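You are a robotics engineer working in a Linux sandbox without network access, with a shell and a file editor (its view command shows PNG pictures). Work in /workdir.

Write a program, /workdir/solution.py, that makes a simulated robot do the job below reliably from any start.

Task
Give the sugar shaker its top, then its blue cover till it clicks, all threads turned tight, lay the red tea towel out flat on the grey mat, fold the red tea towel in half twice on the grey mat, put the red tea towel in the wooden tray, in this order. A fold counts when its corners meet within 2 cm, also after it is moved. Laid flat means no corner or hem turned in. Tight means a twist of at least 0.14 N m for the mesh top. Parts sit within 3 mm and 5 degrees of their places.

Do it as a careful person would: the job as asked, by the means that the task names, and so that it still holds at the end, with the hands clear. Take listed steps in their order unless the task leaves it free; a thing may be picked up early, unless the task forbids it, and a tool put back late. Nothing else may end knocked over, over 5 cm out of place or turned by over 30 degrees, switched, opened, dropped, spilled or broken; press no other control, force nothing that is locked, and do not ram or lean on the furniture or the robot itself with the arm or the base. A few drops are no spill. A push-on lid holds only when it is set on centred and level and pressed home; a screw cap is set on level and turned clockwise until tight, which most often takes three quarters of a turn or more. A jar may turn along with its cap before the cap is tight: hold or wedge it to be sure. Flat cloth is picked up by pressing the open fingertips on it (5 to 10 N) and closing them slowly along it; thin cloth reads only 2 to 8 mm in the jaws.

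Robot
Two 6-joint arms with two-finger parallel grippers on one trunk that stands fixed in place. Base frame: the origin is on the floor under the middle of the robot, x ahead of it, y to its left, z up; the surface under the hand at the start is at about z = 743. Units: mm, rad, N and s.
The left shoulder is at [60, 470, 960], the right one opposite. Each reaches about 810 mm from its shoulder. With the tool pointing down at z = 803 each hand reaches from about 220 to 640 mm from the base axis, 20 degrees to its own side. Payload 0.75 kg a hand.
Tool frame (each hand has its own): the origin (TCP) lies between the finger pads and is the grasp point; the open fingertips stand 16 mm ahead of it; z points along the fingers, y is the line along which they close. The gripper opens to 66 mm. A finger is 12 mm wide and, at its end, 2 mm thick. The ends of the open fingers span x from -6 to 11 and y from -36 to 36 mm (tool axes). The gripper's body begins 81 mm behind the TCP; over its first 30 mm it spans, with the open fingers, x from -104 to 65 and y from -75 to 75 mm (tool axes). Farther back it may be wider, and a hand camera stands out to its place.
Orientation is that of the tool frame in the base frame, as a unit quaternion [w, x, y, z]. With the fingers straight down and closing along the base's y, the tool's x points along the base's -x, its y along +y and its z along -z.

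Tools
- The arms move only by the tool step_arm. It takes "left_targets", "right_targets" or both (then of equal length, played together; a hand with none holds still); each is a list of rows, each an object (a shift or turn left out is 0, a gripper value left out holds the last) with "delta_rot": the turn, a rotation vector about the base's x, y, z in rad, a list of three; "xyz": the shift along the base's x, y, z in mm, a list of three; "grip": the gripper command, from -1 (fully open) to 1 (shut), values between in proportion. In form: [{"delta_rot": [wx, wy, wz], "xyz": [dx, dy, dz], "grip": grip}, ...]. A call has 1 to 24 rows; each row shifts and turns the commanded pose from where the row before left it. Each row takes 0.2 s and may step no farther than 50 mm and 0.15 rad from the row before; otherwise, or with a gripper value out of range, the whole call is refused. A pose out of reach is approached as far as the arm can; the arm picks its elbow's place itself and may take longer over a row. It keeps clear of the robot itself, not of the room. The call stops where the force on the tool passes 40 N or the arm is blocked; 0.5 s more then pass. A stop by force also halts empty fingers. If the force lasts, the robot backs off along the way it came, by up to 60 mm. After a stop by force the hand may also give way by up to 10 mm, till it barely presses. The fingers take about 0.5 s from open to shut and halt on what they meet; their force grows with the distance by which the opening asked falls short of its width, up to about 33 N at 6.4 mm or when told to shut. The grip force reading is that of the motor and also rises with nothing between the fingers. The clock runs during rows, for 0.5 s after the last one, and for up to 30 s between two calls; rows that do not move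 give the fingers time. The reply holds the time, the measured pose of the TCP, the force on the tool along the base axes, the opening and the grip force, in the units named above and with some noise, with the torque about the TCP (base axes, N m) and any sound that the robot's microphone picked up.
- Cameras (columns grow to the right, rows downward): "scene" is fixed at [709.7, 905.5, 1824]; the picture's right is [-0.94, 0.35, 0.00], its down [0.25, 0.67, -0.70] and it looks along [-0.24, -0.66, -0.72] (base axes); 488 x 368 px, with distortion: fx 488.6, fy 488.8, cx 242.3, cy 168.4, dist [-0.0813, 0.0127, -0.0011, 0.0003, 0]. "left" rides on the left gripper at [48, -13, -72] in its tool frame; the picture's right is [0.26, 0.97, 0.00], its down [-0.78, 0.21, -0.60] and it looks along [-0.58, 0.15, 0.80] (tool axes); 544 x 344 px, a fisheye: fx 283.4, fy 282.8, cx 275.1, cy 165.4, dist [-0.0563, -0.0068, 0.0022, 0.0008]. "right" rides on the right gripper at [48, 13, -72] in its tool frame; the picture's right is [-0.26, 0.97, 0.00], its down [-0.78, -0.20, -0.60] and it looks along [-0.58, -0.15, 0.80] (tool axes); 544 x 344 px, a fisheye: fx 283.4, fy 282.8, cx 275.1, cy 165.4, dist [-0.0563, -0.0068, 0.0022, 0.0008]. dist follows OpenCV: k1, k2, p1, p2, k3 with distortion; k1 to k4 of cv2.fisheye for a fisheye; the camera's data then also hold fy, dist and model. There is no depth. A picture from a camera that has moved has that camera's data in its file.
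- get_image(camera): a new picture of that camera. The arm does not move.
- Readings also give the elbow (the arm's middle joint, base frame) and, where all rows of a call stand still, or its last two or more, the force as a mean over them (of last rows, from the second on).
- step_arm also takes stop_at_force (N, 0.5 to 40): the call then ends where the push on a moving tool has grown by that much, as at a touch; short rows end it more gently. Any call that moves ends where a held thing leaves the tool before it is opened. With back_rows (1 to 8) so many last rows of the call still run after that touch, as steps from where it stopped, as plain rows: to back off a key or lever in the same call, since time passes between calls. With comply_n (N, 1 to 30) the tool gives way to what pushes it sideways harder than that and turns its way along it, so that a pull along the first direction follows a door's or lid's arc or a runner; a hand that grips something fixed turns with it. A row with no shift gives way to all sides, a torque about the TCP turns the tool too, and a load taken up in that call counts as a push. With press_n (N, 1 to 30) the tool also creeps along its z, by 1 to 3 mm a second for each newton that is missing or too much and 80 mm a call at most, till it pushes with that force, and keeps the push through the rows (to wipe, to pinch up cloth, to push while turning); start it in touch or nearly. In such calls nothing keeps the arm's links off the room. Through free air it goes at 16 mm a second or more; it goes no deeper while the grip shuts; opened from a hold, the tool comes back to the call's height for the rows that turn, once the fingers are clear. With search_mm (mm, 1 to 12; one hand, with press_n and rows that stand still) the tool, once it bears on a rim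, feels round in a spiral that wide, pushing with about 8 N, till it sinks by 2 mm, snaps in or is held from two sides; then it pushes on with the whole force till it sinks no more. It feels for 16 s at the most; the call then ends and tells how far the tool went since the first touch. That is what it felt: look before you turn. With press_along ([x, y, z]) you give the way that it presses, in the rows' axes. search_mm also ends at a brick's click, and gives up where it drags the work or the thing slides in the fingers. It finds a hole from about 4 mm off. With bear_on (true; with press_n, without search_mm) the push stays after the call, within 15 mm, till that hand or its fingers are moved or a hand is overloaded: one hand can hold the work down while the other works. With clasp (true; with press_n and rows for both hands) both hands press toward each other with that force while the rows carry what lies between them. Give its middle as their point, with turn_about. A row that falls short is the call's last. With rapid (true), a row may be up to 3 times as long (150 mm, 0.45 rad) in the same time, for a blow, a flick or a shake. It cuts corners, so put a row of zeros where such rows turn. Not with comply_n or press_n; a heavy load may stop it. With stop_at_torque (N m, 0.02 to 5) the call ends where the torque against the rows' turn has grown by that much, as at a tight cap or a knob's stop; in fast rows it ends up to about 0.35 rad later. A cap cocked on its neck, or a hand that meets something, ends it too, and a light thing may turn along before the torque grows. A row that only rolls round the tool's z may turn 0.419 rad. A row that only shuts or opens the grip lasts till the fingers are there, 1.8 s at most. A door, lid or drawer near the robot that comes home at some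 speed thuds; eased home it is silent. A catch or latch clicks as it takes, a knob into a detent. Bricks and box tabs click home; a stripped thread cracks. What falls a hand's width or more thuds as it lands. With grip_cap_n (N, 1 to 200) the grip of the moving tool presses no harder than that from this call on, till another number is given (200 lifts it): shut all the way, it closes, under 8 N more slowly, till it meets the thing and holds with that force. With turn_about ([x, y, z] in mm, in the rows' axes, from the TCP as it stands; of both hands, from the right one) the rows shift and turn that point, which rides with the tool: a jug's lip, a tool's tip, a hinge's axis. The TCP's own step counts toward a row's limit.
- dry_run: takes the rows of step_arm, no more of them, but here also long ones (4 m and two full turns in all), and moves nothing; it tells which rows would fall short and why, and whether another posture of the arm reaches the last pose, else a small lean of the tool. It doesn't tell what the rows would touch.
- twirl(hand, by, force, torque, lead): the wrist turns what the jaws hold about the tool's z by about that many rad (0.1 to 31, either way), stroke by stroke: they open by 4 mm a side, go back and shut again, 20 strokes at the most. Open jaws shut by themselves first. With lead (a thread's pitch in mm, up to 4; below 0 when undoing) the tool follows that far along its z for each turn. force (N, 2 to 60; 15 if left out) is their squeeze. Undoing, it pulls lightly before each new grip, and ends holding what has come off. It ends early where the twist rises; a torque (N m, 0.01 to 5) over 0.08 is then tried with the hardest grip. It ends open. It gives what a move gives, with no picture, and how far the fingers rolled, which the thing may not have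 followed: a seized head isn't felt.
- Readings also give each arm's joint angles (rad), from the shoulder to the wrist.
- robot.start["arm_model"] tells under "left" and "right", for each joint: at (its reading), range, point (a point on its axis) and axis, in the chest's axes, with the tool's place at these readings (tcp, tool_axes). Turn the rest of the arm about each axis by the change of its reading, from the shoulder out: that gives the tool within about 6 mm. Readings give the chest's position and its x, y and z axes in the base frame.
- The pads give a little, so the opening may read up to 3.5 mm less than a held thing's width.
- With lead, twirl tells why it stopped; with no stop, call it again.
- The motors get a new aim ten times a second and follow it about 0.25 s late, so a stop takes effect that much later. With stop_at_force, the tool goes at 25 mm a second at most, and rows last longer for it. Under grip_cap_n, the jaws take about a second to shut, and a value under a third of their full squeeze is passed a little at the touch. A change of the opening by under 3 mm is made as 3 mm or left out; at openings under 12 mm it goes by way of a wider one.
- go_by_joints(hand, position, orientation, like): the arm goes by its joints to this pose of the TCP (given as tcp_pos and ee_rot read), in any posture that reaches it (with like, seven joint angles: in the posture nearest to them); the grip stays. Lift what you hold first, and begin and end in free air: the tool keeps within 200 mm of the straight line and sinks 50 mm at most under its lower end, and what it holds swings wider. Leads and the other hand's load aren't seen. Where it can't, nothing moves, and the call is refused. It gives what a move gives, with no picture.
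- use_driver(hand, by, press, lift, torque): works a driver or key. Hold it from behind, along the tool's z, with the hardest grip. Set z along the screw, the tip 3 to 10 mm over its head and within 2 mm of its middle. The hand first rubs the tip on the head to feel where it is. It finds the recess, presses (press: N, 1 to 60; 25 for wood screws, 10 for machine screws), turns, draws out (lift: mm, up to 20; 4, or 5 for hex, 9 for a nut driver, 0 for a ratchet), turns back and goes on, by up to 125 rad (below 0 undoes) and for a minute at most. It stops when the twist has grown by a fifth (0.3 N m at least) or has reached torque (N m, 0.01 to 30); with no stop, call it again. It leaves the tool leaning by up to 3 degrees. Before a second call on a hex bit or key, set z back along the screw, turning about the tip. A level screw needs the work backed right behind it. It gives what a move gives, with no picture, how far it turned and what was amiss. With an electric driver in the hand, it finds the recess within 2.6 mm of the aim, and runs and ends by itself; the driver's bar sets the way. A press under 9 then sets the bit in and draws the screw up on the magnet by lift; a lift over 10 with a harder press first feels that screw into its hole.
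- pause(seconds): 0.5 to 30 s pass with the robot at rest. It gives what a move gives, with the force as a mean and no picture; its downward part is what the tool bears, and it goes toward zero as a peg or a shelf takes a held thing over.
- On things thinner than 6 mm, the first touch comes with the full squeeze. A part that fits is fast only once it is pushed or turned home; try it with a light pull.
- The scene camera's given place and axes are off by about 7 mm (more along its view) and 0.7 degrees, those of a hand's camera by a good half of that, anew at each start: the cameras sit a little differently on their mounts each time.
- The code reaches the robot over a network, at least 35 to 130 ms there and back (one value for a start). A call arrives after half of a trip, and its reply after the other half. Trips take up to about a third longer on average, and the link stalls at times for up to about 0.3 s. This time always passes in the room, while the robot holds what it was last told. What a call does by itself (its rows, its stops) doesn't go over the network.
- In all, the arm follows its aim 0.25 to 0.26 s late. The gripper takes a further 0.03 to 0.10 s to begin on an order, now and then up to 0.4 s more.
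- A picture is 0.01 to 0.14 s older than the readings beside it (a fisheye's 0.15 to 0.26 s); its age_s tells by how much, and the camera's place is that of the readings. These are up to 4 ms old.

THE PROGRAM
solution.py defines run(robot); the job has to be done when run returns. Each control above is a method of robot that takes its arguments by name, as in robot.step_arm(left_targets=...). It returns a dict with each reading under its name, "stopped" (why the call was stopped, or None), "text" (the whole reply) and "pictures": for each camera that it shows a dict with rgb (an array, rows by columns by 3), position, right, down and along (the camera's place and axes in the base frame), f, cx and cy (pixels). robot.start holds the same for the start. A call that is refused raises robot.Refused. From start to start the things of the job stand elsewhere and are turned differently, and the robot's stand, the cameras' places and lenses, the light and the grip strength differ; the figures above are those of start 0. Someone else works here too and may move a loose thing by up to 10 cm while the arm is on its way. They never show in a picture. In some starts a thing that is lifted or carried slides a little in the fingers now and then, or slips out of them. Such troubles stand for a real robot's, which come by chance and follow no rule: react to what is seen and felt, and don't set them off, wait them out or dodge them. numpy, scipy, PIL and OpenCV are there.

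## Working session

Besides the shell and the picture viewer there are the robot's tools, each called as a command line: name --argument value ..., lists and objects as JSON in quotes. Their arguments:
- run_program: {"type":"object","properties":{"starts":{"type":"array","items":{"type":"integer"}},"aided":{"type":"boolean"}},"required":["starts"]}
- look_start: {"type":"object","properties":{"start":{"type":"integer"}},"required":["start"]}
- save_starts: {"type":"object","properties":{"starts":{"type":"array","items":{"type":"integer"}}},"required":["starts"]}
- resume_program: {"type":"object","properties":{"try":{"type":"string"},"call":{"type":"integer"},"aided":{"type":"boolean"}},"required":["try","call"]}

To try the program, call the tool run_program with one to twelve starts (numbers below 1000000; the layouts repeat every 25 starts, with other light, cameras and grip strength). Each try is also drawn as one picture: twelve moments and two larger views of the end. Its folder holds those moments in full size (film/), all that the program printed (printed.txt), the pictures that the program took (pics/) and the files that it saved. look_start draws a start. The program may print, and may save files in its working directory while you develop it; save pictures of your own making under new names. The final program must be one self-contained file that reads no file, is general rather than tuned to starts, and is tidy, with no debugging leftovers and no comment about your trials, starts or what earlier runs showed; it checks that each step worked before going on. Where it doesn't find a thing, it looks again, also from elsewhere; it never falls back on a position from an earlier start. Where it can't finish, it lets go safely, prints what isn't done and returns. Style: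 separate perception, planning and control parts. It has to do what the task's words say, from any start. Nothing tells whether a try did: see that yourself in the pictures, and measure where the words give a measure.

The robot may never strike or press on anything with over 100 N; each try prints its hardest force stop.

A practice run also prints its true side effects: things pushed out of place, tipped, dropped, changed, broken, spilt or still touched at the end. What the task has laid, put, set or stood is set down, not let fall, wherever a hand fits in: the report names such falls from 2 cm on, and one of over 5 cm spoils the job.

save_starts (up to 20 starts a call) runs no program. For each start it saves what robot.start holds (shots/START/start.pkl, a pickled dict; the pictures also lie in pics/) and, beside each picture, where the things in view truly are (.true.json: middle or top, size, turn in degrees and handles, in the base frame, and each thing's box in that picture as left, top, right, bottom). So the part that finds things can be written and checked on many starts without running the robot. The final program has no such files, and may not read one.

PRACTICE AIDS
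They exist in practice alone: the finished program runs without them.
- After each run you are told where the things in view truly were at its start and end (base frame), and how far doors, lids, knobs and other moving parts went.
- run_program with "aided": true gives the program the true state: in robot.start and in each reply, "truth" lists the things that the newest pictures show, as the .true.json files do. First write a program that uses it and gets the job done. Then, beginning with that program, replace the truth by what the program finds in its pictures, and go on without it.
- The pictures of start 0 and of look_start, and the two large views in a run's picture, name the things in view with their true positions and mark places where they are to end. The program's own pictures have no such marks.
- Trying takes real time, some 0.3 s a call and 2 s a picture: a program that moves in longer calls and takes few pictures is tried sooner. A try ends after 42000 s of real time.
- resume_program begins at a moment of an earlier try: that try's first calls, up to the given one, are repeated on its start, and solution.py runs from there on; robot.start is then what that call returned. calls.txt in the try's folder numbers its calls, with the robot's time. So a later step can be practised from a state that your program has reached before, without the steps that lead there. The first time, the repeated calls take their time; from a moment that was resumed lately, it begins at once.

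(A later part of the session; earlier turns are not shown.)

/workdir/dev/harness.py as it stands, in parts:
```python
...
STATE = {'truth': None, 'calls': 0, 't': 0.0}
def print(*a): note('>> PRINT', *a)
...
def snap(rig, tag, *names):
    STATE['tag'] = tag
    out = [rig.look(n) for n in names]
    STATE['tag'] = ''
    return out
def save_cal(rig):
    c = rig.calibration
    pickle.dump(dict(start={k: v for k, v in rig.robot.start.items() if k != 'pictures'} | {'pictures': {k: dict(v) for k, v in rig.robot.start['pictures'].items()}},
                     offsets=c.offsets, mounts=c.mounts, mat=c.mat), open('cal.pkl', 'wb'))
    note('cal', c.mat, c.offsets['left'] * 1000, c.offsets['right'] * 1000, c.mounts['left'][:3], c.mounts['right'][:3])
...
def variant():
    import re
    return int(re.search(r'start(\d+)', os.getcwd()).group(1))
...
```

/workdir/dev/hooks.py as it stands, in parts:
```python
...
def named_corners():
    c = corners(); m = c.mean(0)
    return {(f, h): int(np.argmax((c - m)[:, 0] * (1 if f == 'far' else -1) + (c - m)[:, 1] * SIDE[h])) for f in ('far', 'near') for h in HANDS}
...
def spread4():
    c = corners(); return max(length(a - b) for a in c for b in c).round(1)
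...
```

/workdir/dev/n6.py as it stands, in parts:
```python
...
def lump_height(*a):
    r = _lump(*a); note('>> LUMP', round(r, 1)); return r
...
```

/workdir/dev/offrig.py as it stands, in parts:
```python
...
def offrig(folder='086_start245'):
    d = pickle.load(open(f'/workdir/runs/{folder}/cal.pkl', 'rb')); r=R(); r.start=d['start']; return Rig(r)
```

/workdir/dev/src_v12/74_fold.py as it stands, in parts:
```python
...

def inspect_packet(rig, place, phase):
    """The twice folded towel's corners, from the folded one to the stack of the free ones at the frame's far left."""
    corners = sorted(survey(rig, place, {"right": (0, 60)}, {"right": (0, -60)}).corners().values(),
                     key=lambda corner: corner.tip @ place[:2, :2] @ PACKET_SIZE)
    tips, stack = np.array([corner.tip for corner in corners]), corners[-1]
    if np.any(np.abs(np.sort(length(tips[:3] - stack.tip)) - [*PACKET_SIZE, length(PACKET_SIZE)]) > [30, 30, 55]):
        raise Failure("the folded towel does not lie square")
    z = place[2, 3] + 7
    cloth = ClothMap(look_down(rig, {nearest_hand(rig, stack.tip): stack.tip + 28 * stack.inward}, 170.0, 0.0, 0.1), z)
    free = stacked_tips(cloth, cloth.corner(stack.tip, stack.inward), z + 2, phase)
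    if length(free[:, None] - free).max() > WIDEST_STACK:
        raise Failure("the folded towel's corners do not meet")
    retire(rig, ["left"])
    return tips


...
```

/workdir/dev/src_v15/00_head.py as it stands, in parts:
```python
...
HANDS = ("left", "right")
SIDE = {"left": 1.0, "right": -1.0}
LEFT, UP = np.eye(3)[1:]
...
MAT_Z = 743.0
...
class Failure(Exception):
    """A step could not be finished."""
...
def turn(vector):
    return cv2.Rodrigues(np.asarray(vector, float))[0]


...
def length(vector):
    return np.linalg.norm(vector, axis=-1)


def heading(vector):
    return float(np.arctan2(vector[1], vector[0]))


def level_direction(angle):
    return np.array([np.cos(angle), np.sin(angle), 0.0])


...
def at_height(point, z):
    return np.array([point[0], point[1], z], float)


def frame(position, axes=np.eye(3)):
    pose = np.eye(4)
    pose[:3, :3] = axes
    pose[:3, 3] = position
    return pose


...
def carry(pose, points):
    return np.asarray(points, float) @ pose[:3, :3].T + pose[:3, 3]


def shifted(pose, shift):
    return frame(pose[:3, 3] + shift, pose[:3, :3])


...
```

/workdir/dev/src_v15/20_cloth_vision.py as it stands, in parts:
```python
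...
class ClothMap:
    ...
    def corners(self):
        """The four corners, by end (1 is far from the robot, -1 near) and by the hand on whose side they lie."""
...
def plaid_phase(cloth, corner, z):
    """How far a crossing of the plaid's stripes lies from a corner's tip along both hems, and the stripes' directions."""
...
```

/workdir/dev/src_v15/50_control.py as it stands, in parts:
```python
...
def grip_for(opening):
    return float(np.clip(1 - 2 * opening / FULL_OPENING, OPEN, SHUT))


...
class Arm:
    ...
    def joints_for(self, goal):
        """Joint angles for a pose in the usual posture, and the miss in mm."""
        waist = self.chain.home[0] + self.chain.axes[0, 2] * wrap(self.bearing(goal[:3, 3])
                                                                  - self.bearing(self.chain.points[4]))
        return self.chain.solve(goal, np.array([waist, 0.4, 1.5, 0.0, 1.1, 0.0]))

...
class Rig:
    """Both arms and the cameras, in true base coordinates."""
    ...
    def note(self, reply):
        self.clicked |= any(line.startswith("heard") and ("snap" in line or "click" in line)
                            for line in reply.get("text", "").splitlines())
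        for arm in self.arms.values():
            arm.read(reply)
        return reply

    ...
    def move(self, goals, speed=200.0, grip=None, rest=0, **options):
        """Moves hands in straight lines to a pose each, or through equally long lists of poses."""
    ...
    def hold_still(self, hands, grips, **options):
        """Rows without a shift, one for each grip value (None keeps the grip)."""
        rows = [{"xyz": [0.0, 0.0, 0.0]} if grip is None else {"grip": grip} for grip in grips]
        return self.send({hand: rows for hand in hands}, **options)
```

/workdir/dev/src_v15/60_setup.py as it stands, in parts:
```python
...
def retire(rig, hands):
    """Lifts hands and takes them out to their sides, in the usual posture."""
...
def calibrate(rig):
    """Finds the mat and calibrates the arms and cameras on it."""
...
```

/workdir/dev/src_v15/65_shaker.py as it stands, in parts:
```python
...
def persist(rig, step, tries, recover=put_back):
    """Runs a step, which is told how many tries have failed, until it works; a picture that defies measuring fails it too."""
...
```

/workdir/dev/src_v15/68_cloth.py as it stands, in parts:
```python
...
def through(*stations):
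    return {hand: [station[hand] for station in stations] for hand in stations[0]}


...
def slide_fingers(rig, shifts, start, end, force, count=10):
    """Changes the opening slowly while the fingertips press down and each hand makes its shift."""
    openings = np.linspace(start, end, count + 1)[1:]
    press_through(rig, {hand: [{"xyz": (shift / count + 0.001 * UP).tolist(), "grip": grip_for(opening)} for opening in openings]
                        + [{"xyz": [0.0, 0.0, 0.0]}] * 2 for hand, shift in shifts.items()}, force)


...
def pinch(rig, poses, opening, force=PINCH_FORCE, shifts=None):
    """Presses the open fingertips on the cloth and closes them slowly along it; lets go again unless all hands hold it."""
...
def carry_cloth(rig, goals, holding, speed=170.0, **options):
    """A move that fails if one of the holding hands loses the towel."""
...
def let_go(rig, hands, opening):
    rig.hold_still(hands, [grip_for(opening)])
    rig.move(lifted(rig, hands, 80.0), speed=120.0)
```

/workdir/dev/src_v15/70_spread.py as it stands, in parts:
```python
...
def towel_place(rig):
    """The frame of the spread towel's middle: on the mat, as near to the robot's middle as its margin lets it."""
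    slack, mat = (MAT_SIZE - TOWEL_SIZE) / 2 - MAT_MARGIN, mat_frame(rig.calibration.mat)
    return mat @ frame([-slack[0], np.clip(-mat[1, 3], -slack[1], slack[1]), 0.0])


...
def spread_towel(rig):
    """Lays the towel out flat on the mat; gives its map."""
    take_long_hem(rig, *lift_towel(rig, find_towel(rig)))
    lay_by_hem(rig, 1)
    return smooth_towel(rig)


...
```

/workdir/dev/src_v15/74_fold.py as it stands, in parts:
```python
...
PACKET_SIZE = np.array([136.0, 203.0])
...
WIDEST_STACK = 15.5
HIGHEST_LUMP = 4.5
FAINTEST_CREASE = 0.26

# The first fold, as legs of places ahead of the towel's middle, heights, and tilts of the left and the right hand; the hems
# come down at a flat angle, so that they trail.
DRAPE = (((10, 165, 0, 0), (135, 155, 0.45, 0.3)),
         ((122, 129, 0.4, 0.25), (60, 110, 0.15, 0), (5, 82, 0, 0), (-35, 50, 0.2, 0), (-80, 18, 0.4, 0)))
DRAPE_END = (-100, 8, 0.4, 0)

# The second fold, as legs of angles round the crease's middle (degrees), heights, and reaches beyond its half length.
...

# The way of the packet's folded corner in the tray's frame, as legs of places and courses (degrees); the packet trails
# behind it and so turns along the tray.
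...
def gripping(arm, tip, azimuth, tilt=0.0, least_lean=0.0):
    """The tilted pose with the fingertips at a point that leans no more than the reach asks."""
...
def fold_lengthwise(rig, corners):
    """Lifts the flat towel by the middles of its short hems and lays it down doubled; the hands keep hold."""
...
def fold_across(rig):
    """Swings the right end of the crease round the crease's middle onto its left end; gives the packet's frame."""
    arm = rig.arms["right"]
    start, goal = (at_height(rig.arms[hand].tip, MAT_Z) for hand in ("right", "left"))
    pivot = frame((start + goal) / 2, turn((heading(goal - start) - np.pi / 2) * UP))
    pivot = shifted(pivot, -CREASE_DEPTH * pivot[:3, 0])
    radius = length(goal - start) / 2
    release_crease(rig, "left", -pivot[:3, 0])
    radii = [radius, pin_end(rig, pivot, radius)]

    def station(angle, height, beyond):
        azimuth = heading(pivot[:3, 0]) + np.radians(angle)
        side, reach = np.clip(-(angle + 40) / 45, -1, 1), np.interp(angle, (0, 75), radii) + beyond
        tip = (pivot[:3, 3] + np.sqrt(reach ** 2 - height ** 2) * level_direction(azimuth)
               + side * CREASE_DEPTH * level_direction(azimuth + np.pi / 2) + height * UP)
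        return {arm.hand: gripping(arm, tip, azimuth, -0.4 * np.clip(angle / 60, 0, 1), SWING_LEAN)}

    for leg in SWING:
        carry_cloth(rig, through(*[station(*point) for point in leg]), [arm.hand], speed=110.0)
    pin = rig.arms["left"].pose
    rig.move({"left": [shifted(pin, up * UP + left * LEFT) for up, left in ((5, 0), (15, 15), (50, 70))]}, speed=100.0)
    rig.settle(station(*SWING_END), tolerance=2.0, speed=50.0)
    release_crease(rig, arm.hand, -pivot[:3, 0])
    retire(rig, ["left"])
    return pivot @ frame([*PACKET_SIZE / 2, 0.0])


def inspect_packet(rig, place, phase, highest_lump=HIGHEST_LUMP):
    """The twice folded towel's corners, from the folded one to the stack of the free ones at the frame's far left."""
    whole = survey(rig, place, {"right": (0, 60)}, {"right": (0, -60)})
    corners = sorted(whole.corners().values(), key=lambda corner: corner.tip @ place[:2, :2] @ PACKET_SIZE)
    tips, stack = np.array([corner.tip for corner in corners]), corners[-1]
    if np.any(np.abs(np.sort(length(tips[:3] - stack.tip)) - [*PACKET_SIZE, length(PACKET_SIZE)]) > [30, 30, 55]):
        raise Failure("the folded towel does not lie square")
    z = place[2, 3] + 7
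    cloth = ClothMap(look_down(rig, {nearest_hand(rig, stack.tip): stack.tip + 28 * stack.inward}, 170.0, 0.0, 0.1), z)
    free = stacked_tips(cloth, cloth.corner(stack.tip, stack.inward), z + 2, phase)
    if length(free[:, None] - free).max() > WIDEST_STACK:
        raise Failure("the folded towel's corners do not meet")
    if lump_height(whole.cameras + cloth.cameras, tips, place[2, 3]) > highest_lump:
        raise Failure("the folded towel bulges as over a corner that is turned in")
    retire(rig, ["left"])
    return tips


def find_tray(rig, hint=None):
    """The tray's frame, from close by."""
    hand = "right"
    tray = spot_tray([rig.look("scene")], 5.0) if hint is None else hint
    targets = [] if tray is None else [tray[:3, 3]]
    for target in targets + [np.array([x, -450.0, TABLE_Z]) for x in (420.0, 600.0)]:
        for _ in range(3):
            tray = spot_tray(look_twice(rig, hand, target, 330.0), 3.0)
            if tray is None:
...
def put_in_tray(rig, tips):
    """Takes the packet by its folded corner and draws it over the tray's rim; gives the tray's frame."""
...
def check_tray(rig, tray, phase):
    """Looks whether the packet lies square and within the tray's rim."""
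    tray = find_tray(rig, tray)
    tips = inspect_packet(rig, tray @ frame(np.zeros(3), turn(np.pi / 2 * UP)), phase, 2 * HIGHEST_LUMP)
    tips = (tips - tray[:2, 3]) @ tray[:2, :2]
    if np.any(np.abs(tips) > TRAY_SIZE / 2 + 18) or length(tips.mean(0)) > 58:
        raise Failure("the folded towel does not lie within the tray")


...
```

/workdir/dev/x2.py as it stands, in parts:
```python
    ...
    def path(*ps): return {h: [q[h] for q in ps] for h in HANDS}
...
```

```bash
cd /workdir && python3 - <<'EOF'
import sys; sys.path.insert(0,'dev'); from ed import sub
f='src/74_fold.py'
sub(f,'''def inspect_packet(rig, place, phase, highest_lump=HIGHEST_LUMP):
    """The twice folded towel's corners, from the folded one to the stack of the free ones at the frame's far left."""
''','''def inspect_packet(rig, place, phase):
    """Measures the twice folded towel, whose free corners are stacked at the frame's far left."""
''')
sub(f,'''        raise Failure("the folded towel does not lie square")
    z = place''','''        return Packet(tips, np.inf, np.inf)
    z = place''')
sub(f,'''    if length(free[:, None] - free).max() > WIDEST_STACK:
        raise Failure("the folded towel's corners do not meet")
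    if lump_height(whole.cameras + cloth.cameras, tips, place[2, 3]) > highest_lump:
        raise Failure("the folded towel bulges as over a corner that is turned in")
    retire(rig, ["left"])
    return tips
''','''    retire(rig, ["left"])
    return Packet(tips, length(free[:, None] - free).max(), lump_height(whole.cameras + cloth.cameras, tips, place[2, 3]))


def rehang_packet(rig, tips):
    """Hangs the packet up by its long creases, so that its layers fall even, and lays it down again."""
    if abs(length(tips[2] - tips[0]) - PACKET_SIZE[1]) > 30:
        raise Failure("the folded towel does not lie square")
    place, along = towel_place(rig), level_direction(heading(tips[2] - tips[0]))
    across = np.cross(along, UP)
    points = {"left": at_height(tips[2], MAT_Z + 5) - 27 * along, "right": at_height(tips[0], MAT_Z + 5) + 17 * along}
    poses = {hand: gripping(arm, points[hand] + 11 * across, heading(-SIDE[hand] * along), SIDE[hand] * 0.07, REHANG_LEAN)
             for hand, arm in rig.arms.items()}
    rig.move({hand: shifted(pose, 150 * UP + SIDE[hand] * 40 * LEFT) for hand, pose in poses.items()})
    if not pinch(rig, poses, 50.0, 10.0, {hand: 25 * across + SIDE[hand] * 4 * along for hand in HANDS}):
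        return
    if rig.arms["left"].opening < THINNEST_PACKET:
        let_go(rig, HANDS, 30.0)
        return
    span, shift = length(points["left"] - points["right"]) - 2, (points["left"] + points["right"])[1] / 2 - place[1, 3]

    def station(x, height, tilt):
        return {hand: gripping(arm, carry(place, [x, shift + SIDE[hand] * span / 2, height]),
                               heading(-SIDE[hand] * place[:3, 1]), SIDE[hand] * tilt, REHANG_LEAN) for hand, arm in rig.arms.items()}

    hanging_up, laying = ([station(*point) for point in leg] for leg in REHANG)
    carry_cloth(rig, through(*hanging_up), HANDS, speed=120.0, rest=3)
    carry_cloth(rig, through(*laying), HANDS, speed=100.0)
    unhand(rig, station)
''')
sub(f,'''    tips = inspect_packet(rig, tray @ frame(np.zeros(3), turn(np.pi / 2 * UP)), phase, 2 * HIGHEST_LUMP)
    tips = (tips - tray[:2, 3]) @ tray[:2, :2]
''','''    packet = inspect_packet(rig, tray @ frame(np.zeros(3), turn(np.pi / 2 * UP)), phase)
    if packet.gap > WIDEST_STACK or packet.lump > 2 * HIGHEST_LUMP:
        raise Failure("the folded towel's corners do not meet in the tray")
    tips = (packet.tips - tray[:2, 3]) @ tray[:2, :2]
''')
sub(f,'''# The way of the packet's folded corner''','''# The way of the packet's long creases when it is hung up again, as legs of places ahead of the towel's middle, heights and tilts.
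REHANG = (((-55, 70, 0.1), (10, 160, 0), (125, 150, 0.45)),
          ((112, 120, 0.4), (55, 100, 0.15), (5, 74, 0), (-35, 45, 0.1), (-72, 18, 0.1), (-90, 10, 0)))

# The way of the packet's folded corner''')
sub(f,'''FAINTEST_CREASE = 0.26
''','''FAINTEST_CREASE = 0.26
REHANG_LEAN = 0.35
THINNEST_PACKET = 3.0

# The twice folded towel: its corners, from the folded one to the stack of the free ones, how far the free ones lie apart,
# and how high it bulges near them.
Packet = collections.namedtuple("Packet", "tips gap lump")
''')
EOF
cat > dev/n10.py <<'EOF'
LIMIT = 700
def rel4(rig, tag, *cams):
    snap(rig, tag, *(cams or ('scene',))); c = corners(); c = c[np.argsort(c[:, 2], kind='stable')] if 'order' not in STATE else c[STATE['order']]
    note('>> REL', tag, c[0].round().astype(int).tolist(), (c[1:] - c[0])[:, :2].round().astype(int).tolist(), 's', spread4(), [a.opening for a in rig.arms.values()])
def unhand(rig, station):
    v = variant() % 2
    rel4(rig, 'laid')
    if v == 0:
        rig.move(station(-88, 12, -0.25), speed=80.0)
        rig.move(station(-108, 18, -0.25), speed=30.0, grip=grip_for(50.0), rest=1)
    else:
        rig.move(station(-100, 4, 0.0), speed=60.0)
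        rig.hold_still(HANDS, [grip_for(16.0)])
        slide_fingers(rig, dict.fromkeys(HANDS, np.zeros(3)), 16.0, 60.0, 2.0, 8)
    rig.move({hand: shifted(arm.pose, 80 * UP + SIDE[hand] * 20 * LEFT) for hand, arm in rig.arms.items()}, speed=120.0)
    snap(rig, 'free', 'left')
    retire(rig, ['left'])
def fold_and_store(rig):
    cloth = spread_towel(rig)
    n = named_corners(); STATE['order'] = [n[k] for k in (('far', 'left'), ('near', 'left'), ('near', 'right'), ('far', 'right'))]
    STATE['order'] = [n[k] for k in (('near', 'left'), ('far', 'left'), ('far', 'right'), ('near', 'right'))]
    cs_ = cloth.corners()
    phase = plaid_phase(cloth, cs_[-1, "right"], MAT_Z + 2)[0]
    fold_lengthwise(rig, cs_)
    place = fold_across(rig)
    for k in range(3):
        if k: rehang_packet(rig, packet.tips)
        packet = inspect_packet(rig, place, phase)
        rel4(rig, f'P{k} gap {packet.gap:.0f} lump {packet.lump:.1f}')
    tray = put_in_tray(rig, packet.tips); rel4(rig, 'tray')
    try: check_tray(rig, tray, phase)
    except Failure: pass
def experiment(robot):
    rig = Rig(robot); calibrate(rig); save_cal(rig)
    persist(rig, lambda count: fold_and_store(rig), 12, put_towel_down)
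    retire(rig, HANDS)
EOF
dev/build.sh hooks hooks2 n10; cat dev/offrig.py; cat > /tmp/t.py <<'EOF'
import sys; sys.path.insert(0,'/workdir/dev')
from offrig import *
rig=offrig()
for mat in ([443,-60,0],[443,40,0],[493,-110,0]):
    rig.calibration.mat=np.array(mat,float); place=towel_place(rig)
    y=np.clip(mat[1]-50,-135,-20)+101-5
    print(mat, place[:2,3], y)
    for x,h,t in ((-110,5,0.07),(-55, 70, 0.1), (10, 160, 0), (125, 150, 0.45),(112, 120, 0.4), (55, 100, 0.15), (5, 74, 0), (-72, 18, 0.1), (-90, 10, 0),(-108,18,-0.25)):
        out=[]
        for hand,arm in rig.arms.items():
            p=gripping(arm,[place[0,3]+x,y+SIDE[hand]*78,MAT_Z+h],-SIDE[hand]*np.pi/2,SIDE[hand]*t,0.35)
            out.append((arm.joints_for(p)[0][3:].round(2).tolist(), round(float(np.arcsin(abs(p[1,2]))),2)))
        print(x,h,t,out)
EOF
cd dev && python3 /tmp/t.py
```

```text
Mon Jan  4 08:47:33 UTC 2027
from lib import *
class R: pass
def offrig(folder='086_start245'):
    d = pickle.load(open(f'/workdir/runs/{folder}/cal.pkl', 'rb')); r=R(); r.start=d['start']; return Rig(r)
[443, -60, 0] [424. -41.] -14
-110 5 0.07 [([0.37, 0.41, -0.95], 0.35), ([0.45, 0.38, -1.07], 0.35)]
-55 70 0.1 [([0.26, 0.63, -0.92], 0.35), ([0.3, 0.59, -1.0], 0.35)]
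10 160 0 [([0.29, 1.1, -0.95], 0.35), ([0.31, 1.07, -1.0], 0.35)]
125 150 0.45 [([0.0, 0.73, -0.96], 0.35), ([0.04, 0.68, -1.02], 0.35)]
112 120 0.4 [([0.04, 0.7, -0.97], 0.35), ([0.08, 0.65, -1.03], 0.35)]
55 100 0.15 [([0.22, 0.86, -1.0], 0.35), ([0.25, 0.82, -1.07], 0.35)]
5 74 0 [([0.34, 0.88, -1.02], 0.35), ([0.36, 0.85, -1.09], 0.35)]
-72 18 0.1 [([0.32, 0.48, -0.96], 0.35), ([0.38, 0.44, -1.06], 0.35)]
-90 10 0 [([0.43, 0.54, -1.03], 0.35), ([0.48, 0.51, -1.13], 0.35)]
-108 18 -0.25 [([0.58, 0.82, -1.1], 0.35), ([0.61, 0.79, -1.17], 0.35)]
[443, 40, 0] [424.  21.] 76
-110 5 0.07 [([0.65, 0.32, -1.39], 0.35), ([0.24, 0.52, -0.75], 0.35)]
-55 70 0.1 [([0.39, 0.55, -1.2], 0.35), ([0.19, 0.73, -0.77], 0.35)]
10 160 0 [([0.34, 1.03, -1.14], 0.35), ([0.25, 1.21, -0.82], 0.35)]
125 150 0.45 [([0.14, 0.61, -1.19], 0.35), ([-0.06, 0.9, -0.85], 0.35)]
112 120 0.4 [([0.18, 0.58, -1.22], 0.35), ([-0.02, 0.85, -0.85], 0.35)]
55 100 0.15 [([0.32, 0.76, -1.23], 0.35), ([0.17, 0.99, -0.87], 0.35)]
5 74 0 [([0.41, 0.8, -1.25], 0.35), ([0.28, 0.98, -0.88], 0.35)]
-72 18 0.1 [([0.54, 0.38, -1.33], 0.35), ([0.21, 0.58, -0.78], 0.35)]
-90 10 0 [([0.61, 0.46, -1.37], 0.35), ([0.33, 0.64, -0.84], 0.35)]
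-108 18 -0.25 [([0.64, 0.76, -1.34], 0.35), ([0.53, 0.89, -0.93], 0.35)]
[493, -110, 0] [474. -91.] -39
-110 5 0.07 [([0.32, 0.54, -0.94], 0.35), ([0.48, 0.45, -1.22], 0.35)]
-55 70 0.1 [([0.24, 0.76, -0.92], 0.35), ([0.34, 0.66, -1.13], 0.35)]
10 160 0 [([0.28, 1.28, -0.92], 0.35), ([0.32, 1.16, -1.09], 0.35)]
125 150 0.45 [([0.01, 0.96, -0.98], 0.35), ([0.11, 0.77, -1.15], 0.35)]
112 120 0.4 [([0.05, 0.91, -0.98], 0.35), ([0.14, 0.74, -1.16], 0.35)]
55 100 0.15 [([0.2, 1.06, -0.98], 0.35), ([0.27, 0.92, -1.16], 0.35)]
5 74 0 [([0.3, 1.05, -0.98], 0.35), ([0.36, 0.94, -1.17], 0.35)]
-72 18 0.1 [([0.28, 0.61, -0.95], 0.35), ([0.41, 0.51, -1.2], 0.35)]
-90 10 0 [([0.37, 0.68, -1.0], 0.35), ([0.48, 0.59, -1.24], 0.35)]
-108 18 -0.25 [([0.52, 0.96, -1.03], 0.35), ([0.56, 0.88, -1.23], 0.35)]
```

run_program --starts '[251,252,253,254,255,256,257,258,259,260,262,288]' --aided true

```text
start 251: the program ran to its end; ended at 451 s after 279 calls; force stops 0; side effects: none; picture: runs/100_start251/film.png
truly, at the start (base frame, mm): shaker can middle [684.0, -273.0, 781.0], turned -67.0 degrees; mesh top middle [651.0, -395.0, 750.0], turned -125.0 degrees; blue cover middle [712.0, 243.0, 746.0], turned -71.0 degrees; red tea towel middle [428.0, 441.0, 762.0], its own corners [[390.0, 416.0, 742.0], [424.0, 328.0, 741.0], [496.0, 342.0, 770.0], [512.0, 543.0, 741.0]], 26% lying open; grey mat top [443.0, 40.0, 743.0], turned -90.0 degrees; linen tray top [411.0, -356.0, 745.0], turned -89.0 degrees
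truly, at the end (base frame, mm): shaker can middle [684.0, -273.0, 781.0], turned -67.0 degrees; mesh top middle [651.0, -395.0, 750.0], turned -125.0 degrees; blue cover middle [712.0, 243.0, 746.0], turned -71.0 degrees; red tea towel middle [413.0, -385.0, 756.0], its own corners [[284.0, -382.0, 753.0], [307.0, -370.0, 753.0], [413.0, -259.0, 752.0], [321.0, -296.0, 746.0]], 30% lying open; grey mat top [443.0, 40.0, 743.0], turned -90.0 degrees; linen tray top [411.0, -356.0, 745.0], turned -89.0 degrees; wooden tray middle [411.0, -356.0, 752.0], turned -89.0 degrees

start 252: the program ran to its end; ended at 467 s after 289 calls; force stops 0; side effects: none; picture: runs/100_start252/film.png
truly, at the start (base frame, mm): shaker can middle [715.0, -313.0, 781.0], turned -80.0 degrees; mesh top middle [632.0, -450.0, 750.0], turned -73.0 degrees; blue cover middle [704.0, 202.0, 746.0], turned -128.0 degrees; red tea towel middle [428.0, 341.0, 762.0], its own corners [[390.0, 315.0, 742.0], [424.0, 227.0, 741.0], [496.0, 242.0, 770.0], [512.0, 443.0, 741.0]], 26% lying open; grey mat top [443.0, -60.0, 743.0], turned -90.0 degrees; linen tray top [414.0, -475.0, 745.0], turned -89.0 degrees; wooden tray middle [414.0, -475.0, 752.0], turned -89.0 degrees; tea towel middle [68.0, 948.0, 913.0], its own corners [[-46.0, 781.0, 911.0], [-41.0, 783.0, 913.0], [-42.0, 790.0, 914.0], [-42.0, 794.0, 916.0]], 26% lying open
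truly, at the end (base frame, mm): shaker can middle [715.0, -313.0, 781.0], turned -80.0 degrees; mesh top middle [632.0, -450.0, 750.0], turned -73.0 degrees; blue cover middle [704.0, 202.0, 746.0], turned -128.0 degrees; red tea towel middle [423.0, -487.0, 750.0], its own corners [[338.0, -413.0, 752.0], [324.0, -414.0, 749.0], [327.0, -413.0, 747.0], [342.0, -402.0, 746.0]], 26% lying open; grey mat top [443.0, -60.0, 743.0], turned -90.0 degrees; linen tray top [414.0, -475.0, 745.0], turned -89.0 degrees; wooden tray middle [414.0, -475.0, 752.0], turned -89.0 degrees

start 253: the program ran to its end; ended at 648 s after 395 calls; force stops 0; side effects: none; picture: runs/100_start253/film.png
truly, at the start (base frame, mm): shaker can middle [628.0, -388.0, 781.0], turned -90.0 degrees; mesh top middle [660.0, -479.0, 750.0], turned -121.0 degrees; blue cover middle [702.0, 242.0, 746.0], turned -70.0 degrees; red tea towel middle [428.0, 341.0, 762.0], its own corners [[390.0, 316.0, 742.0], [424.0, 228.0, 741.0], [496.0, 242.0, 770.0], [512.0, 443.0, 741.0]], 26% lying open; grey mat top [443.0, -60.0, 743.0], turned -90.0 degrees; linen tray top [422.0, -446.0, 745.0], turned -89.0 degrees; tea towel middle [68.0, 948.0, 913.0], its own corners [[-46.0, 781.0, 911.0], [-41.0, 783.0, 913.0], [-42.0, 790.0, 914.0], [-42.0, 794.0, 916.0]], 26% lying open
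truly, at the end (base frame, mm): shaker can middle [628.0, -388.0, 781.0], turned -90.0 degrees; mesh top middle [660.0, -479.0, 750.0], turned -121.0 degrees; blue cover middle [702.0, 242.0, 746.0], turned -70.0 degrees; red tea towel middle [415.0, -462.0, 756.0], its own corners [[290.0, -431.0, 746.0], [302.0, -427.0, 747.0], [391.0, -343.0, 765.0], [388.0, -363.0, 760.0]], 28% lying open; grey mat top [443.0, -60.0, 743.0], turned -90.0 degrees; linen tray top [423.0, -446.0, 745.0], turned -89.0 degrees; wooden tray middle [423.0, -446.0, 752.0], turned -89.0 degrees

start 254: the program ran to its end; ended at 472 s after 298 calls; force stops 0; side effects: none; picture: runs/100_start254/film.png
truly, at the start (base frame, mm): shaker can middle [657.0, -384.0, 781.0], turned -100.0 degrees; mesh top middle [618.0, -460.0, 750.0], turned -96.0 degrees; blue cover middle [580.0, 264.0, 746.0], turned -94.0 degrees; red tea towel middle [428.0, 341.0, 762.0], its own corners [[390.0, 315.0, 742.0], [424.0, 227.0, 741.0], [496.0, 242.0, 770.0], [512.0, 443.0, 741.0]], 26% lying open; grey mat top [443.0, -60.0, 743.0], turned -90.0 degrees; linen tray top [414.0, -473.0, 745.0], turned -92.0 degrees; wooden tray middle [414.0, -473.0, 752.0], turned -92.0 degrees
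truly, at the end (base frame, mm): shaker can middle [657.0, -384.0, 781.0], turned -100.0 degrees; mesh top middle [618.0, -460.0, 750.0], turned -96.0 degrees; blue cover middle [580.0, 264.0, 746.0], turned -94.0 degrees; red tea towel middle [424.0, -484.0, 749.0], its own corners [[348.0, -398.0, 755.0], [344.0, -394.0, 748.0], [346.0, -390.0, 747.0], [364.0, -385.0, 746.0]], 27% lying open; grey mat top [443.0, -60.0, 743.0], turned -90.0 degrees; linen tray top [414.0, -473.0, 745.0], turned -92.0 degrees; wooden tray middle [414.0, -473.0, 752.0], turned -92.0 degrees

start 255: the program ran to its end; ended at 497 s after 294 calls; force stops 0; side effects: none; picture: runs/100_start255/film.png
truly, at the start (base frame, mm): shaker can middle [658.0, -365.0, 781.0], turned -97.0 degrees; mesh top middle [626.0, -484.0, 750.0], turned -113.0 degrees; blue cover middle [661.0, 194.0, 746.0], turned -85.0 degrees; red tea towel middle [428.0, 341.0, 762.0], its own corners [[390.0, 315.0, 742.0], [424.0, 227.0, 741.0], [496.0, 242.0, 770.0], [512.0, 443.0, 741.0]], 26% lying open; grey mat top [443.0, -60.0, 743.0], turned -90.0 degrees; linen tray top [414.0, -457.0, 745.0], turned -94.0 degrees; wooden tray middle [414.0, -457.0, 752.0], turned -94.0 degrees
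truly, at the end (base frame, mm): shaker can middle [658.0, -365.0, 781.0], turned -97.0 degrees; mesh top middle [626.0, -484.0, 750.0], turned -113.0 degrees; blue cover middle [661.0, 194.0, 746.0], turned -85.0 degrees; red tea towel middle [432.0, -489.0, 757.0], its own corners [[289.0, -440.0, 746.0], [307.0, -445.0, 749.0], [437.0, -361.0, 746.0], [413.0, -388.0, 746.0]], 30% lying open; grey mat top [443.0, -60.0, 743.0], turned -90.0 degrees; linen tray top [414.0, -457.0, 745.0], turned -94.0 degrees; wooden tray middle [414.0, -457.0, 752.0], turned -94.0 degrees

start 256: the program ran to its end; ended at 702 s after 417 calls; force stops 0; side effects: none; picture: runs/100_start256/film.png
truly, at the start (base frame, mm): shaker can middle [650.0, -357.0, 781.0], turned -68.0 degrees; mesh top middle [637.0, -458.0, 750.0], turned -71.0 degrees; blue cover middle [563.0, 267.0, 746.0], turned -122.0 degrees; red tea towel middle [428.0, 341.0, 762.0], its own corners [[390.0, 315.0, 742.0], [424.0, 227.0, 741.0], [496.0, 242.0, 770.0], [512.0, 443.0, 741.0]], 26% lying open; grey mat top [443.0, -60.0, 743.0], turned -90.0 degrees; linen tray top [409.0, -456.0, 745.0], turned -93.0 degrees; wooden tray middle [409.0, -456.0, 752.0], turned -93.0 degrees; tea towel middle [68.0, 948.0, 913.0], its own corners [[-46.0, 781.0, 911.0], [-41.0, 783.0, 913.0], [-42.0, 790.0, 914.0], [-42.0, 794.0, 916.0]], 26% lying open
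truly, at the end (base frame, mm): shaker can middle [650.0, -357.0, 781.0], turned -68.0 degrees; mesh top middle [637.0, -458.0, 750.0], turned -71.0 degrees; blue cover middle [563.0, 267.0, 746.0], turned -122.0 degrees; red tea towel middle [422.0, -53.0, 744.0], its own corners [[287.0, -266.0, 744.0], [570.0, -256.0, 745.0], [560.0, 160.0, 744.0], [281.0, 142.0, 757.0]], 99% lying open; grey mat top [443.0, -60.0, 743.0], turned -90.0 degrees; linen tray top [409.0, -456.0, 745.0], turned -93.0 degrees; wooden tray middle [409.0, -456.0, 752.0], turned -93.0 degrees
EXC KeyboardInterrupt('time')

start 257: the program ran to its end; ended at 432 s after 279 calls; force stops 0; side effects: none; picture: runs/100_start257/film.png
truly, at the start (base frame, mm): shaker can middle [717.0, -346.0, 781.0], turned -123.0 degrees; mesh top middle [654.0, -431.0, 750.0], turned -84.0 degrees; blue cover middle [570.0, 299.0, 746.0], turned -76.0 degrees; red tea towel middle [428.0, 341.0, 762.0], its own corners [[390.0, 315.0, 742.0], [424.0, 227.0, 741.0], [496.0, 242.0, 770.0], [512.0, 443.0, 741.0]], 26% lying open; grey mat top [443.0, -60.0, 743.0], turned -90.0 degrees; linen tray top [402.0, -469.0, 745.0], turned -86.0 degrees; wooden tray middle [402.0, -469.0, 752.0], turned -86.0 degrees
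truly, at the end (base frame, mm): shaker can middle [717.0, -346.0, 781.0], turned -123.0 degrees; mesh top middle [654.0, -431.0, 750.0], turned -84.0 degrees; blue cover middle [570.0, 299.0, 746.0], turned -76.0 degrees; red tea towel middle [412.0, -464.0, 749.0], its own corners [[322.0, -401.0, 754.0], [321.0, -387.0, 749.0], [330.0, -377.0, 748.0], [332.0, -378.0, 746.0]], 27% lying open; grey mat top [443.0, -60.0, 743.0], turned -90.0 degrees; linen tray top [405.0, -470.0, 745.0], turned -85.0 degrees; wooden tray middle [405.0, -470.0, 752.0], turned -85.0 degrees

start 258: the program ran to its end; ended at 446 s after 275 calls; force stops 0; side effects: none; picture: runs/100_start258/film.png
truly, at the start (base frame, mm): shaker can middle [701.0, -293.0, 781.0], turned -64.0 degrees; mesh top middle [611.0, -383.0, 750.0], turned -90.0 degrees; blue cover middle [599.0, 270.0, 746.0], turned -71.0 degrees; red tea towel middle [428.0, 341.0, 762.0], its own corners [[390.0, 316.0, 742.0], [424.0, 228.0, 741.0], [496.0, 242.0, 770.0], [512.0, 443.0, 741.0]], 26% lying open; grey mat top [443.0, -60.0, 743.0], turned -90.0 degrees; linen tray top [403.0, -449.0, 745.0], turned -90.0 degrees; wooden tray middle [403.0, -449.0, 752.0], turned -90.0 degrees
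truly, at the end (base frame, mm): shaker can middle [701.0, -293.0, 781.0], turned -64.0 degrees; mesh top middle [611.0, -383.0, 750.0], turned -90.0 degrees; blue cover middle [599.0, 270.0, 746.0], turned -71.0 degrees; red tea towel middle [422.0, -451.0, 750.0], its own corners [[349.0, -366.0, 752.0], [355.0, -367.0, 753.0], [358.0, -345.0, 746.0], [355.0, -348.0, 750.0]], 27% lying open; grey mat top [443.0, -60.0, 743.0], turned -90.0 degrees; linen tray top [403.0, -449.0, 745.0], turned -90.0 degrees; wooden tray middle [403.0, -449.0, 752.0], turned -90.0 degrees

start 259: the program ran to its end; ended at 490 s after 295 calls; force stops 0; side effects: none; picture: runs/100_start259/film.png
truly, at the start (base frame, mm): shaker can middle [617.0, -393.0, 781.0], turned -74.0 degrees; mesh top middle [700.0, -420.0, 750.0], turned -77.0 degrees; blue cover middle [665.0, 281.0, 746.0], turned -110.0 degrees; red tea towel middle [428.0, 341.0, 762.0], its own corners [[390.0, 315.0, 742.0], [424.0, 227.0, 741.0], [496.0, 242.0, 770.0], [512.0, 443.0, 741.0]], 26% lying open; grey mat top [443.0, -60.0, 743.0], turned -90.0 degrees; linen tray top [403.0, -433.0, 745.0], turned -90.0 degrees; tea towel middle [68.0, 948.0, 913.0], its own corners [[-46.0, 781.0, 911.0], [-41.0, 783.0, 913.0], [-42.0, 790.0, 914.0], [-42.0, 794.0, 916.0]], 26% lying open; wooden tray middle [403.0, -433.0, 752.0], turned -90.0 degrees
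truly, at the end (base frame, mm): shaker can middle [617.0, -393.0, 781.0], turned -74.0 degrees; mesh top middle [700.0, -420.0, 750.0], turned -77.0 degrees; blue cover middle [665.0, 281.0, 746.0], turned -110.0 degrees; red tea towel middle [417.0, -441.0, 750.0], its own corners [[289.0, -408.0, 746.0], [293.0, -408.0, 748.0], [437.0, -329.0, 746.0], [436.0, -329.0, 747.0]], 33% lying open; grey mat top [443.0, -60.0, 743.0], turned -90.0 degrees; linen tray top [403.0, -433.0, 745.0], turned -90.0 degrees; wooden tray middle [403.0, -433.0, 752.0], turned -90.0 degrees

start 260: the program ran to its end; ended at 527 s after 312 calls; force stops 0; side effects: none; picture: runs/100_start260/film.png
truly, at the start (base frame, mm): shaker can middle [689.0, -367.0, 781.0], turned -113.0 degrees; mesh top middle [706.0, -465.0, 750.0], turned -90.0 degrees; blue cover middle [607.0, 295.0, 746.0], turned -61.0 degrees; red tea towel middle [428.0, 341.0, 762.0], its own corners [[390.0, 315.0, 742.0], [424.0, 227.0, 741.0], [496.0, 242.0, 770.0], [512.0, 443.0, 741.0]], 26% lying open; grey mat top [443.0, -60.0, 743.0], turned -90.0 degrees; linen tray top [408.0, -473.0, 745.0], turned -100.0 degrees; tea towel middle [68.0, 948.0, 913.0], its own corners [[-46.0, 781.0, 911.0], [-41.0, 783.0, 913.0], [-42.0, 790.0, 914.0], [-42.0, 794.0, 916.0]], 26% lying open; wooden tray middle [408.0, -473.0, 752.0], turned -100.0 degrees
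truly, at the end (base frame, mm): shaker can middle [689.0, -367.0, 781.0], turned -113.0 degrees; mesh top middle [706.0, -465.0, 750.0], turned -90.0 degrees; blue cover middle [607.0, 295.0, 746.0], turned -61.0 degrees; red tea towel middle [424.0, -486.0, 754.0], its own corners [[308.0, -426.0, 746.0], [309.0, -426.0, 748.0], [384.0, -401.0, 746.0], [388.0, -401.0, 747.0]], 27% lying open; grey mat top [443.0, -60.0, 743.0], turned -90.0 degrees; linen tray top [413.0, -476.0, 745.0], turned -99.0 degrees; wooden tray middle [413.0, -476.0, 752.0], turned -99.0 degrees

start 262: the program ran to its end; ended at 456 s after 274 calls; force stops 0; side effects: none; picture: runs/100_start262/film.png
truly, at the start (base frame, mm): shaker can middle [699.0, -238.0, 781.0], turned -120.0 degrees; mesh top middle [630.0, -412.0, 750.0], turned -67.0 degrees; blue cover middle [736.0, 317.0, 746.0], turned -56.0 degrees; red tea towel middle [428.0, 441.0, 762.0], its own corners [[390.0, 415.0, 742.0], [424.0, 327.0, 741.0], [496.0, 342.0, 770.0], [512.0, 543.0, 741.0]], 26% lying open; grey mat top [443.0, 40.0, 743.0], turned -90.0 degrees; linen tray top [407.0, -376.0, 745.0], turned -85.0 degrees; wooden tray middle [407.0, -376.0, 752.0], turned -85.0 degrees
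truly, at the end (base frame, mm): shaker can middle [699.0, -238.0, 781.0], turned -120.0 degrees; mesh top middle [630.0, -412.0, 750.0], turned -67.0 degrees; blue cover middle [736.0, 317.0, 746.0], turned -56.0 degrees; red tea towel middle [408.0, -394.0, 751.0], its own corners [[295.0, -358.0, 751.0], [319.0, -331.0, 750.0], [303.0, -330.0, 746.0], [309.0, -333.0, 748.0]], 26% lying open; grey mat top [443.0, 40.0, 743.0], turned -90.0 degrees; linen tray top [409.0, -377.0, 745.0], turned -85.0 degrees; wooden tray middle [409.0, -377.0, 752.0], turned -85.0 degrees

start 288: the program ran to its end; ended at 702 s after 428 calls; force stops 0; side effects: red towel is still touched; picture: runs/100_start288/film.png
truly, at the start (base frame, mm): shaker can middle [654.0, -432.0, 781.0], turned -89.0 degrees; mesh top middle [772.0, -417.0, 750.0], turned -102.0 degrees; blue cover middle [660.0, 257.0, 746.0], turned -61.0 degrees; red tea towel middle [478.0, 291.0, 762.0], its own corners [[440.0, 265.0, 742.0], [474.0, 177.0, 741.0], [546.0, 192.0, 770.0], [562.0, 393.0, 741.0]], 26% lying open; grey mat top [493.0, -110.0, 743.0], turned -90.0 degrees; linen tray top [463.0, -532.0, 745.0], turned -91.0 degrees; tea towel middle [118.0, 898.0, 913.0], its own corners [[4.0, 731.0, 911.0], [9.0, 733.0, 913.0], [8.0, 740.0, 914.0], [8.0, 744.0, 916.0]], 26% lying open; wooden tray middle [463.0, -532.0, 752.0], turned -91.0 degrees
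truly, at the end (base frame, mm): shaker can middle [654.0, -432.0, 781.0], turned -89.0 degrees; mesh top middle [772.0, -417.0, 750.0], turned -102.0 degrees; blue cover middle [660.0, 257.0, 746.0], turned -61.0 degrees; red tea towel middle [380.0, 3.0, 1022.0], its own corners [[395.0, -193.0, 1093.0], [434.0, -129.0, 921.0], [389.0, 212.0, 1111.0], [353.0, 118.0, 895.0]], 26% lying open; grey mat top [493.0, -110.0, 743.0], turned -90.0 degrees; linen tray top [463.0, -532.0, 745.0], turned -91.0 degrees
EXC KeyboardInterrupt('time')
```

```bash
cd /workdir; for d in runs/100_*; do echo $d; grep 'REL\|PRINT\|check_tray\|Error' $d/log.txt | sed 's/>> REL//' | cut -c1-130; done
```

```text
runs/100_start251
[179 305s]  P0 gap 10 lump 4.1 [448, 193, 744] [[2, -2], [-2, 2], [-7, -51]] s 53.3 [65.5, 65.9]
[193 328s]  laid [462, 189, 744] [[-2, 2], [-22, 7], [-19, -5]] s 23.9 [4.4, 2.5]
[212 354s]  P1 gap 18 lump 0.8 [472, 182, 744] [[-1, 2], [-20, 7], [-17, -4]] s 22.0 [65.9, 65.7]
[225 376s]  laid [464, 61, 744] [[-12, 6], [-24, 120], [-21, 101]] s 122.0 [4.9, 3.2]
[244 402s]  P2 gap 17 lump 1.2 [461, 63, 744] [[-10, 6], [-20, 118], [-16, 92]] s 119.4 [65.9, 65.9]
[267 436s]  tray [421, -252, 752] [[-91, -39], [-126, -126], [-104, -113]] s 178.2 [65.9, 35.5]
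[277 448s] >> < check_tray FAILED the folded towel's corners do not meet in the tray
runs/100_start252
[198 320s]  P0 gap 5 lump 2.9 [442, 101, 744] [[4, 1], [8, 3], [9, 3]] s 13.1 [65.8, 65.7]
[214 353s]  laid [457, 91, 744] [[-14, 14], [-13, 19], [-13, 17]] s 23.2 [3.8, 2.3]
[232 378s]  P1 gap 6 lump 1.2 [451, 92, 744] [[-14, 15], [-13, 20], [-9, 19]] s 24.0 [66.0, 65.9]
[253 411s]  P2 gap 4 lump 1.2 [465, 80, 744] [[-12, 15], [-8, 20], [-6, 21]] s 22.6 [65.8, 66.0]
[277 451s]  tray [337, -401, 746] [[-15, -11], [-18, -12], [-4, -11]] s 21.8 [65.8, 36.1]
[287 463s] >> < check_tray FAILED the folded towel's corners do not meet in the tray
runs/100_start253
[138 212s] >> PRINT Setback: the towel did not open
[299 484s]  P0 gap 13 lump 0.3 [455, 94, 744] [[2, 0], [-7, 8], [1, 1]] s 12.2 [66.0, 66.0]
[314 512s]  laid [456, 90, 744] [[-11, 6], [-15, 12], [-12, 10]] s 19.6 [3.7, 4.3]
[333 544s]  P1 gap 21 lump 0.5 [470, 84, 744] [[-12, 7], [-14, 13], [-10, 10]] s 19.3 [65.7, 66.0]
[345 566s]  laid [506, -41, 747] [[-21, -11], [-60, 132], [-61, 133]] s 149.6 [6.5, 4.8]
[364 602s]  P2 gap 2 lump 1.1 [520, -35, 744] [[-21, -14], [-62, 124], [-63, 126]] s 146.2 [65.8, 65.9]
[385 635s]  tray [390, -344, 765] [[-3, -20], [-101, -88], [-89, -84]] s 135.3 [65.8, 35.5]
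[393 645s] >> < check_tray FAILED the folded towel's corners do not meet in the tray
runs/100_start254
[199 321s]  P0 gap 5 lump 1.8 [445, 101, 744] [[1, -1], [1, 4], [1, 6]] s 8.6 [65.9, 66.1]
[213 346s]  laid [442, 96, 744] [[0, 10], [-3, 20], [-5, 18]] s 20.3 [8.3, 2.9]
[231 370s]  P1 gap 4 lump 1.7 [430, 96, 744] [[0, 10], [-3, 20], [-2, 18]] s 20.4 [65.5, 66.1]
[246 400s]  laid [428, 95, 744] [[-11, 16], [-9, 24], [-10, 20]] s 25.7 [4.1, 2.2]
[264 423s]  P2 gap 3 lump 1.4 [421, 92, 744] [[-11, 17], [-9, 25], [-8, 24]] s 26.6 [66.1, 65.7]
[286 457s]  tray [360, -386, 746] [[-18, -5], [-20, -9], [-16, -13]] s 22.5 [66.1, 35.6]
[296 469s] >> < check_tray FAILED the folded towel's corners do not meet in the tray
runs/100_start255
[196 329s]  P0 gap 10 lump 0.3 [448, 99, 744] [[2, 1], [0, 4], [5, 0]] s 8.6 [65.8, 66.1]
[210 354s]  laid [473, -30, 756] [[1, 0], [-27, 130], [-21, 127]] s 133.7 [13.2, 7.8]
[228 386s]  P1 gap 6 lump 0.5 [473, -34, 744] [[1, 0], [-22, 128], [-19, 125]] s 130.1 [65.8, 65.5]
[240 409s]  laid [437, -44, 744] [[0, 2], [0, 141], [1, 135]] s 141.0 [7.0, 2.5]
[259 443s]  P2 gap 8 lump 1.0 [432, -48, 744] [[1, 2], [25, 137], [27, 127]] s 139.3 [66.1, 66.1]
[282 481s]  tray [434, -360, 746] [[-24, -27], [-148, -79], [-130, -84]] s 167.8 [66.1, 35.8]
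[292 494s] >> < check_tray FAILED the folded towel's corners do not meet in the tray
runs/100_start256
runs/100_start257
[199 323s]  P0 gap 15 lump 6.9 [447, 101, 744] [[2, 1], [-2, -12], [5, -6]] s 13.7 [65.7, 65.7]
[221 352s]  P1 gap 4 lump 4.4 [453, 101, 744] [[1, 1], [0, -11], [-3, 10]] s 21.4 [65.7, 65.9]
[243 380s]  P2 gap 17 lump 4.0 [474, 104, 744] [[1, 1], [-2, -9], [-10, 6]] s 17.0 [65.9, 65.9]
[267 416s]  tray [335, -375, 746] [[-2, 1], [-11, -9], [-10, -23]] s 26.3 [65.9, 35.6]
[277 428s] >> < check_tray FAILED the folded towel's corners do not meet in the tray
runs/100_start258
[190 316s]  P0 gap 22 lump 0.9 [435, 108, 744] [[6, -2], [-9, 19], [7, 6]] s 25.9 [65.6, 66.0]
[202 339s]  laid [448, 93, 744] [[-5, 4], [-10, 23], [-6, 18]] s 25.2 [3.2, 5.2]
[220 364s]  P1 gap 6 lump 0.3 [444, 88, 744] [[-4, 4], [-5, 24], [-2, 20]] s 24.6 [66.0, 66.0]
[242 395s]  P2 gap 2 lump 0.4 [460, 81, 744] [[-4, 5], [-5, 25], [-4, 22]] s 25.5 [65.6, 66.0]
[263 430s]  tray [356, -343, 746] [[-3, -3], [-9, -21], [-3, -22]] s 23.6 [65.6, 36.0]
[273 443s] >> < check_tray FAILED the folded towel's corners do not meet in the tray
runs/100_start259
[198 332s]  P0 gap 13 lump 1.1 [450, 100, 744] [[4, 1], [-6, 9], [0, 5]] s 13.4 [66.1, 65.5]
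[213 358s]  laid [458, 98, 744] [[1, 3], [-18, 10], [-15, 7]] s 21.0 [3.8, 3.1]
[231 385s]  P1 gap 20 lump 0.9 [474, 86, 744] [[1, 4], [-17, 11], [-14, 9]] s 20.6 [66.1, 65.8]
[243 408s]  laid [471, -5, 744] [[2, 0], [-30, 98], [-33, 91]] s 102.8 [5.9, 3.1]
[262 436s]  P2 gap 6 lump 0.8 [473, -6, 744] [[1, 0], [-42, 98], [-40, 93]] s 106.6 [66.1, 65.8]
[283 474s]  tray [444, -324, 746] [[-1, 0], [-147, -81], [-143, -81]] s 167.8 [66.1, 36.0]
[293 487s] >> < check_tray FAILED the folded towel's corners do not meet in the tray
runs/100_start260
[214 368s]  P0 gap 23 lump 0.3 [450, 103, 744] [[2, -2], [-5, 11], [5, -7]] s 20.7 [65.5, 66.0]
[227 392s]  laid [450, -16, 744] [[3, -13], [-4, 118], [-1, 110]] s 132.1 [10.3, 4.6]
[245 417s]  P1 gap 11 lump 0.5 [453, -13, 744] [[6, -12], [-16, 118], [-12, 111]] s 131.8 [65.5, 66.0]
[260 449s]  laid [408, -37, 744] [[4, 0], [38, 137], [40, 129]] s 142.4 [6.2, 2.8]
[278 474s]  P2 gap 8 lump 0.6 [404, -37, 744] [[4, 0], [36, 142], [39, 134]] s 146.7 [65.5, 66.0]
[300 511s]  tray [389, -398, 746] [[4, 0], [-76, -26], [-75, -26]] s 83.8 [65.5, 36.1]
[310 524s] >> < check_tray DONE
runs/100_start262
[183 320s]  P0 gap 15 lump 2.2 [452, 186, 744] [[3, -10], [-6, 11], [3, -60]] s 71.6 [65.7, 65.9]
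[198 345s]  laid [461, 182, 744] [[-3, -16], [-17, 16], [4, -24]] s 45.2 [4.1, 3.5]
[216 369s]  P1 gap 38 lump 0.7 [461, 181, 744] [[-4, -12], [-16, 19], [3, -16]] s 39.8 [65.9, 65.8]
[238 400s]  P2 gap 45 lump 0.9 [476, 173, 744] [[-3, -8], [-15, 19], [1, -12]] s 34.9 [65.9, 65.8]
[262 440s]  tray [305, -328, 746] [[6, -3], [-8, -28], [16, -1]] s 36.1 [65.9, 36.3]
[272 452s] >> < check_tray FAILED the folded towel's corners do not meet in the tray
runs/100_start288
[184 313s]  P0 gap 8 lump 6.8 [500, 72, 744] [[2, 5], [-3, -26], [1, 2]] s 31.5 [66.1, 65.5]
[196 335s]  laid [554, -47, 744] [[3, 7], [-72, 135], [-79, 134]] s 155.2 [7.3, 7.0]
[209 349s]  P1 gap inf lump inf [553, -49, 744] [[4, 5], [-84, 136], [-102, 138]] s 171.4 [50.1, 65.8]
[209 349s] >> PRINT Setback: the folded towel does not lie square
[305 504s] >> PRINT Setback: the towel did not come to lie flat
[367 600s] >> PRINT Setback: the towel slipped out of the fingers
```

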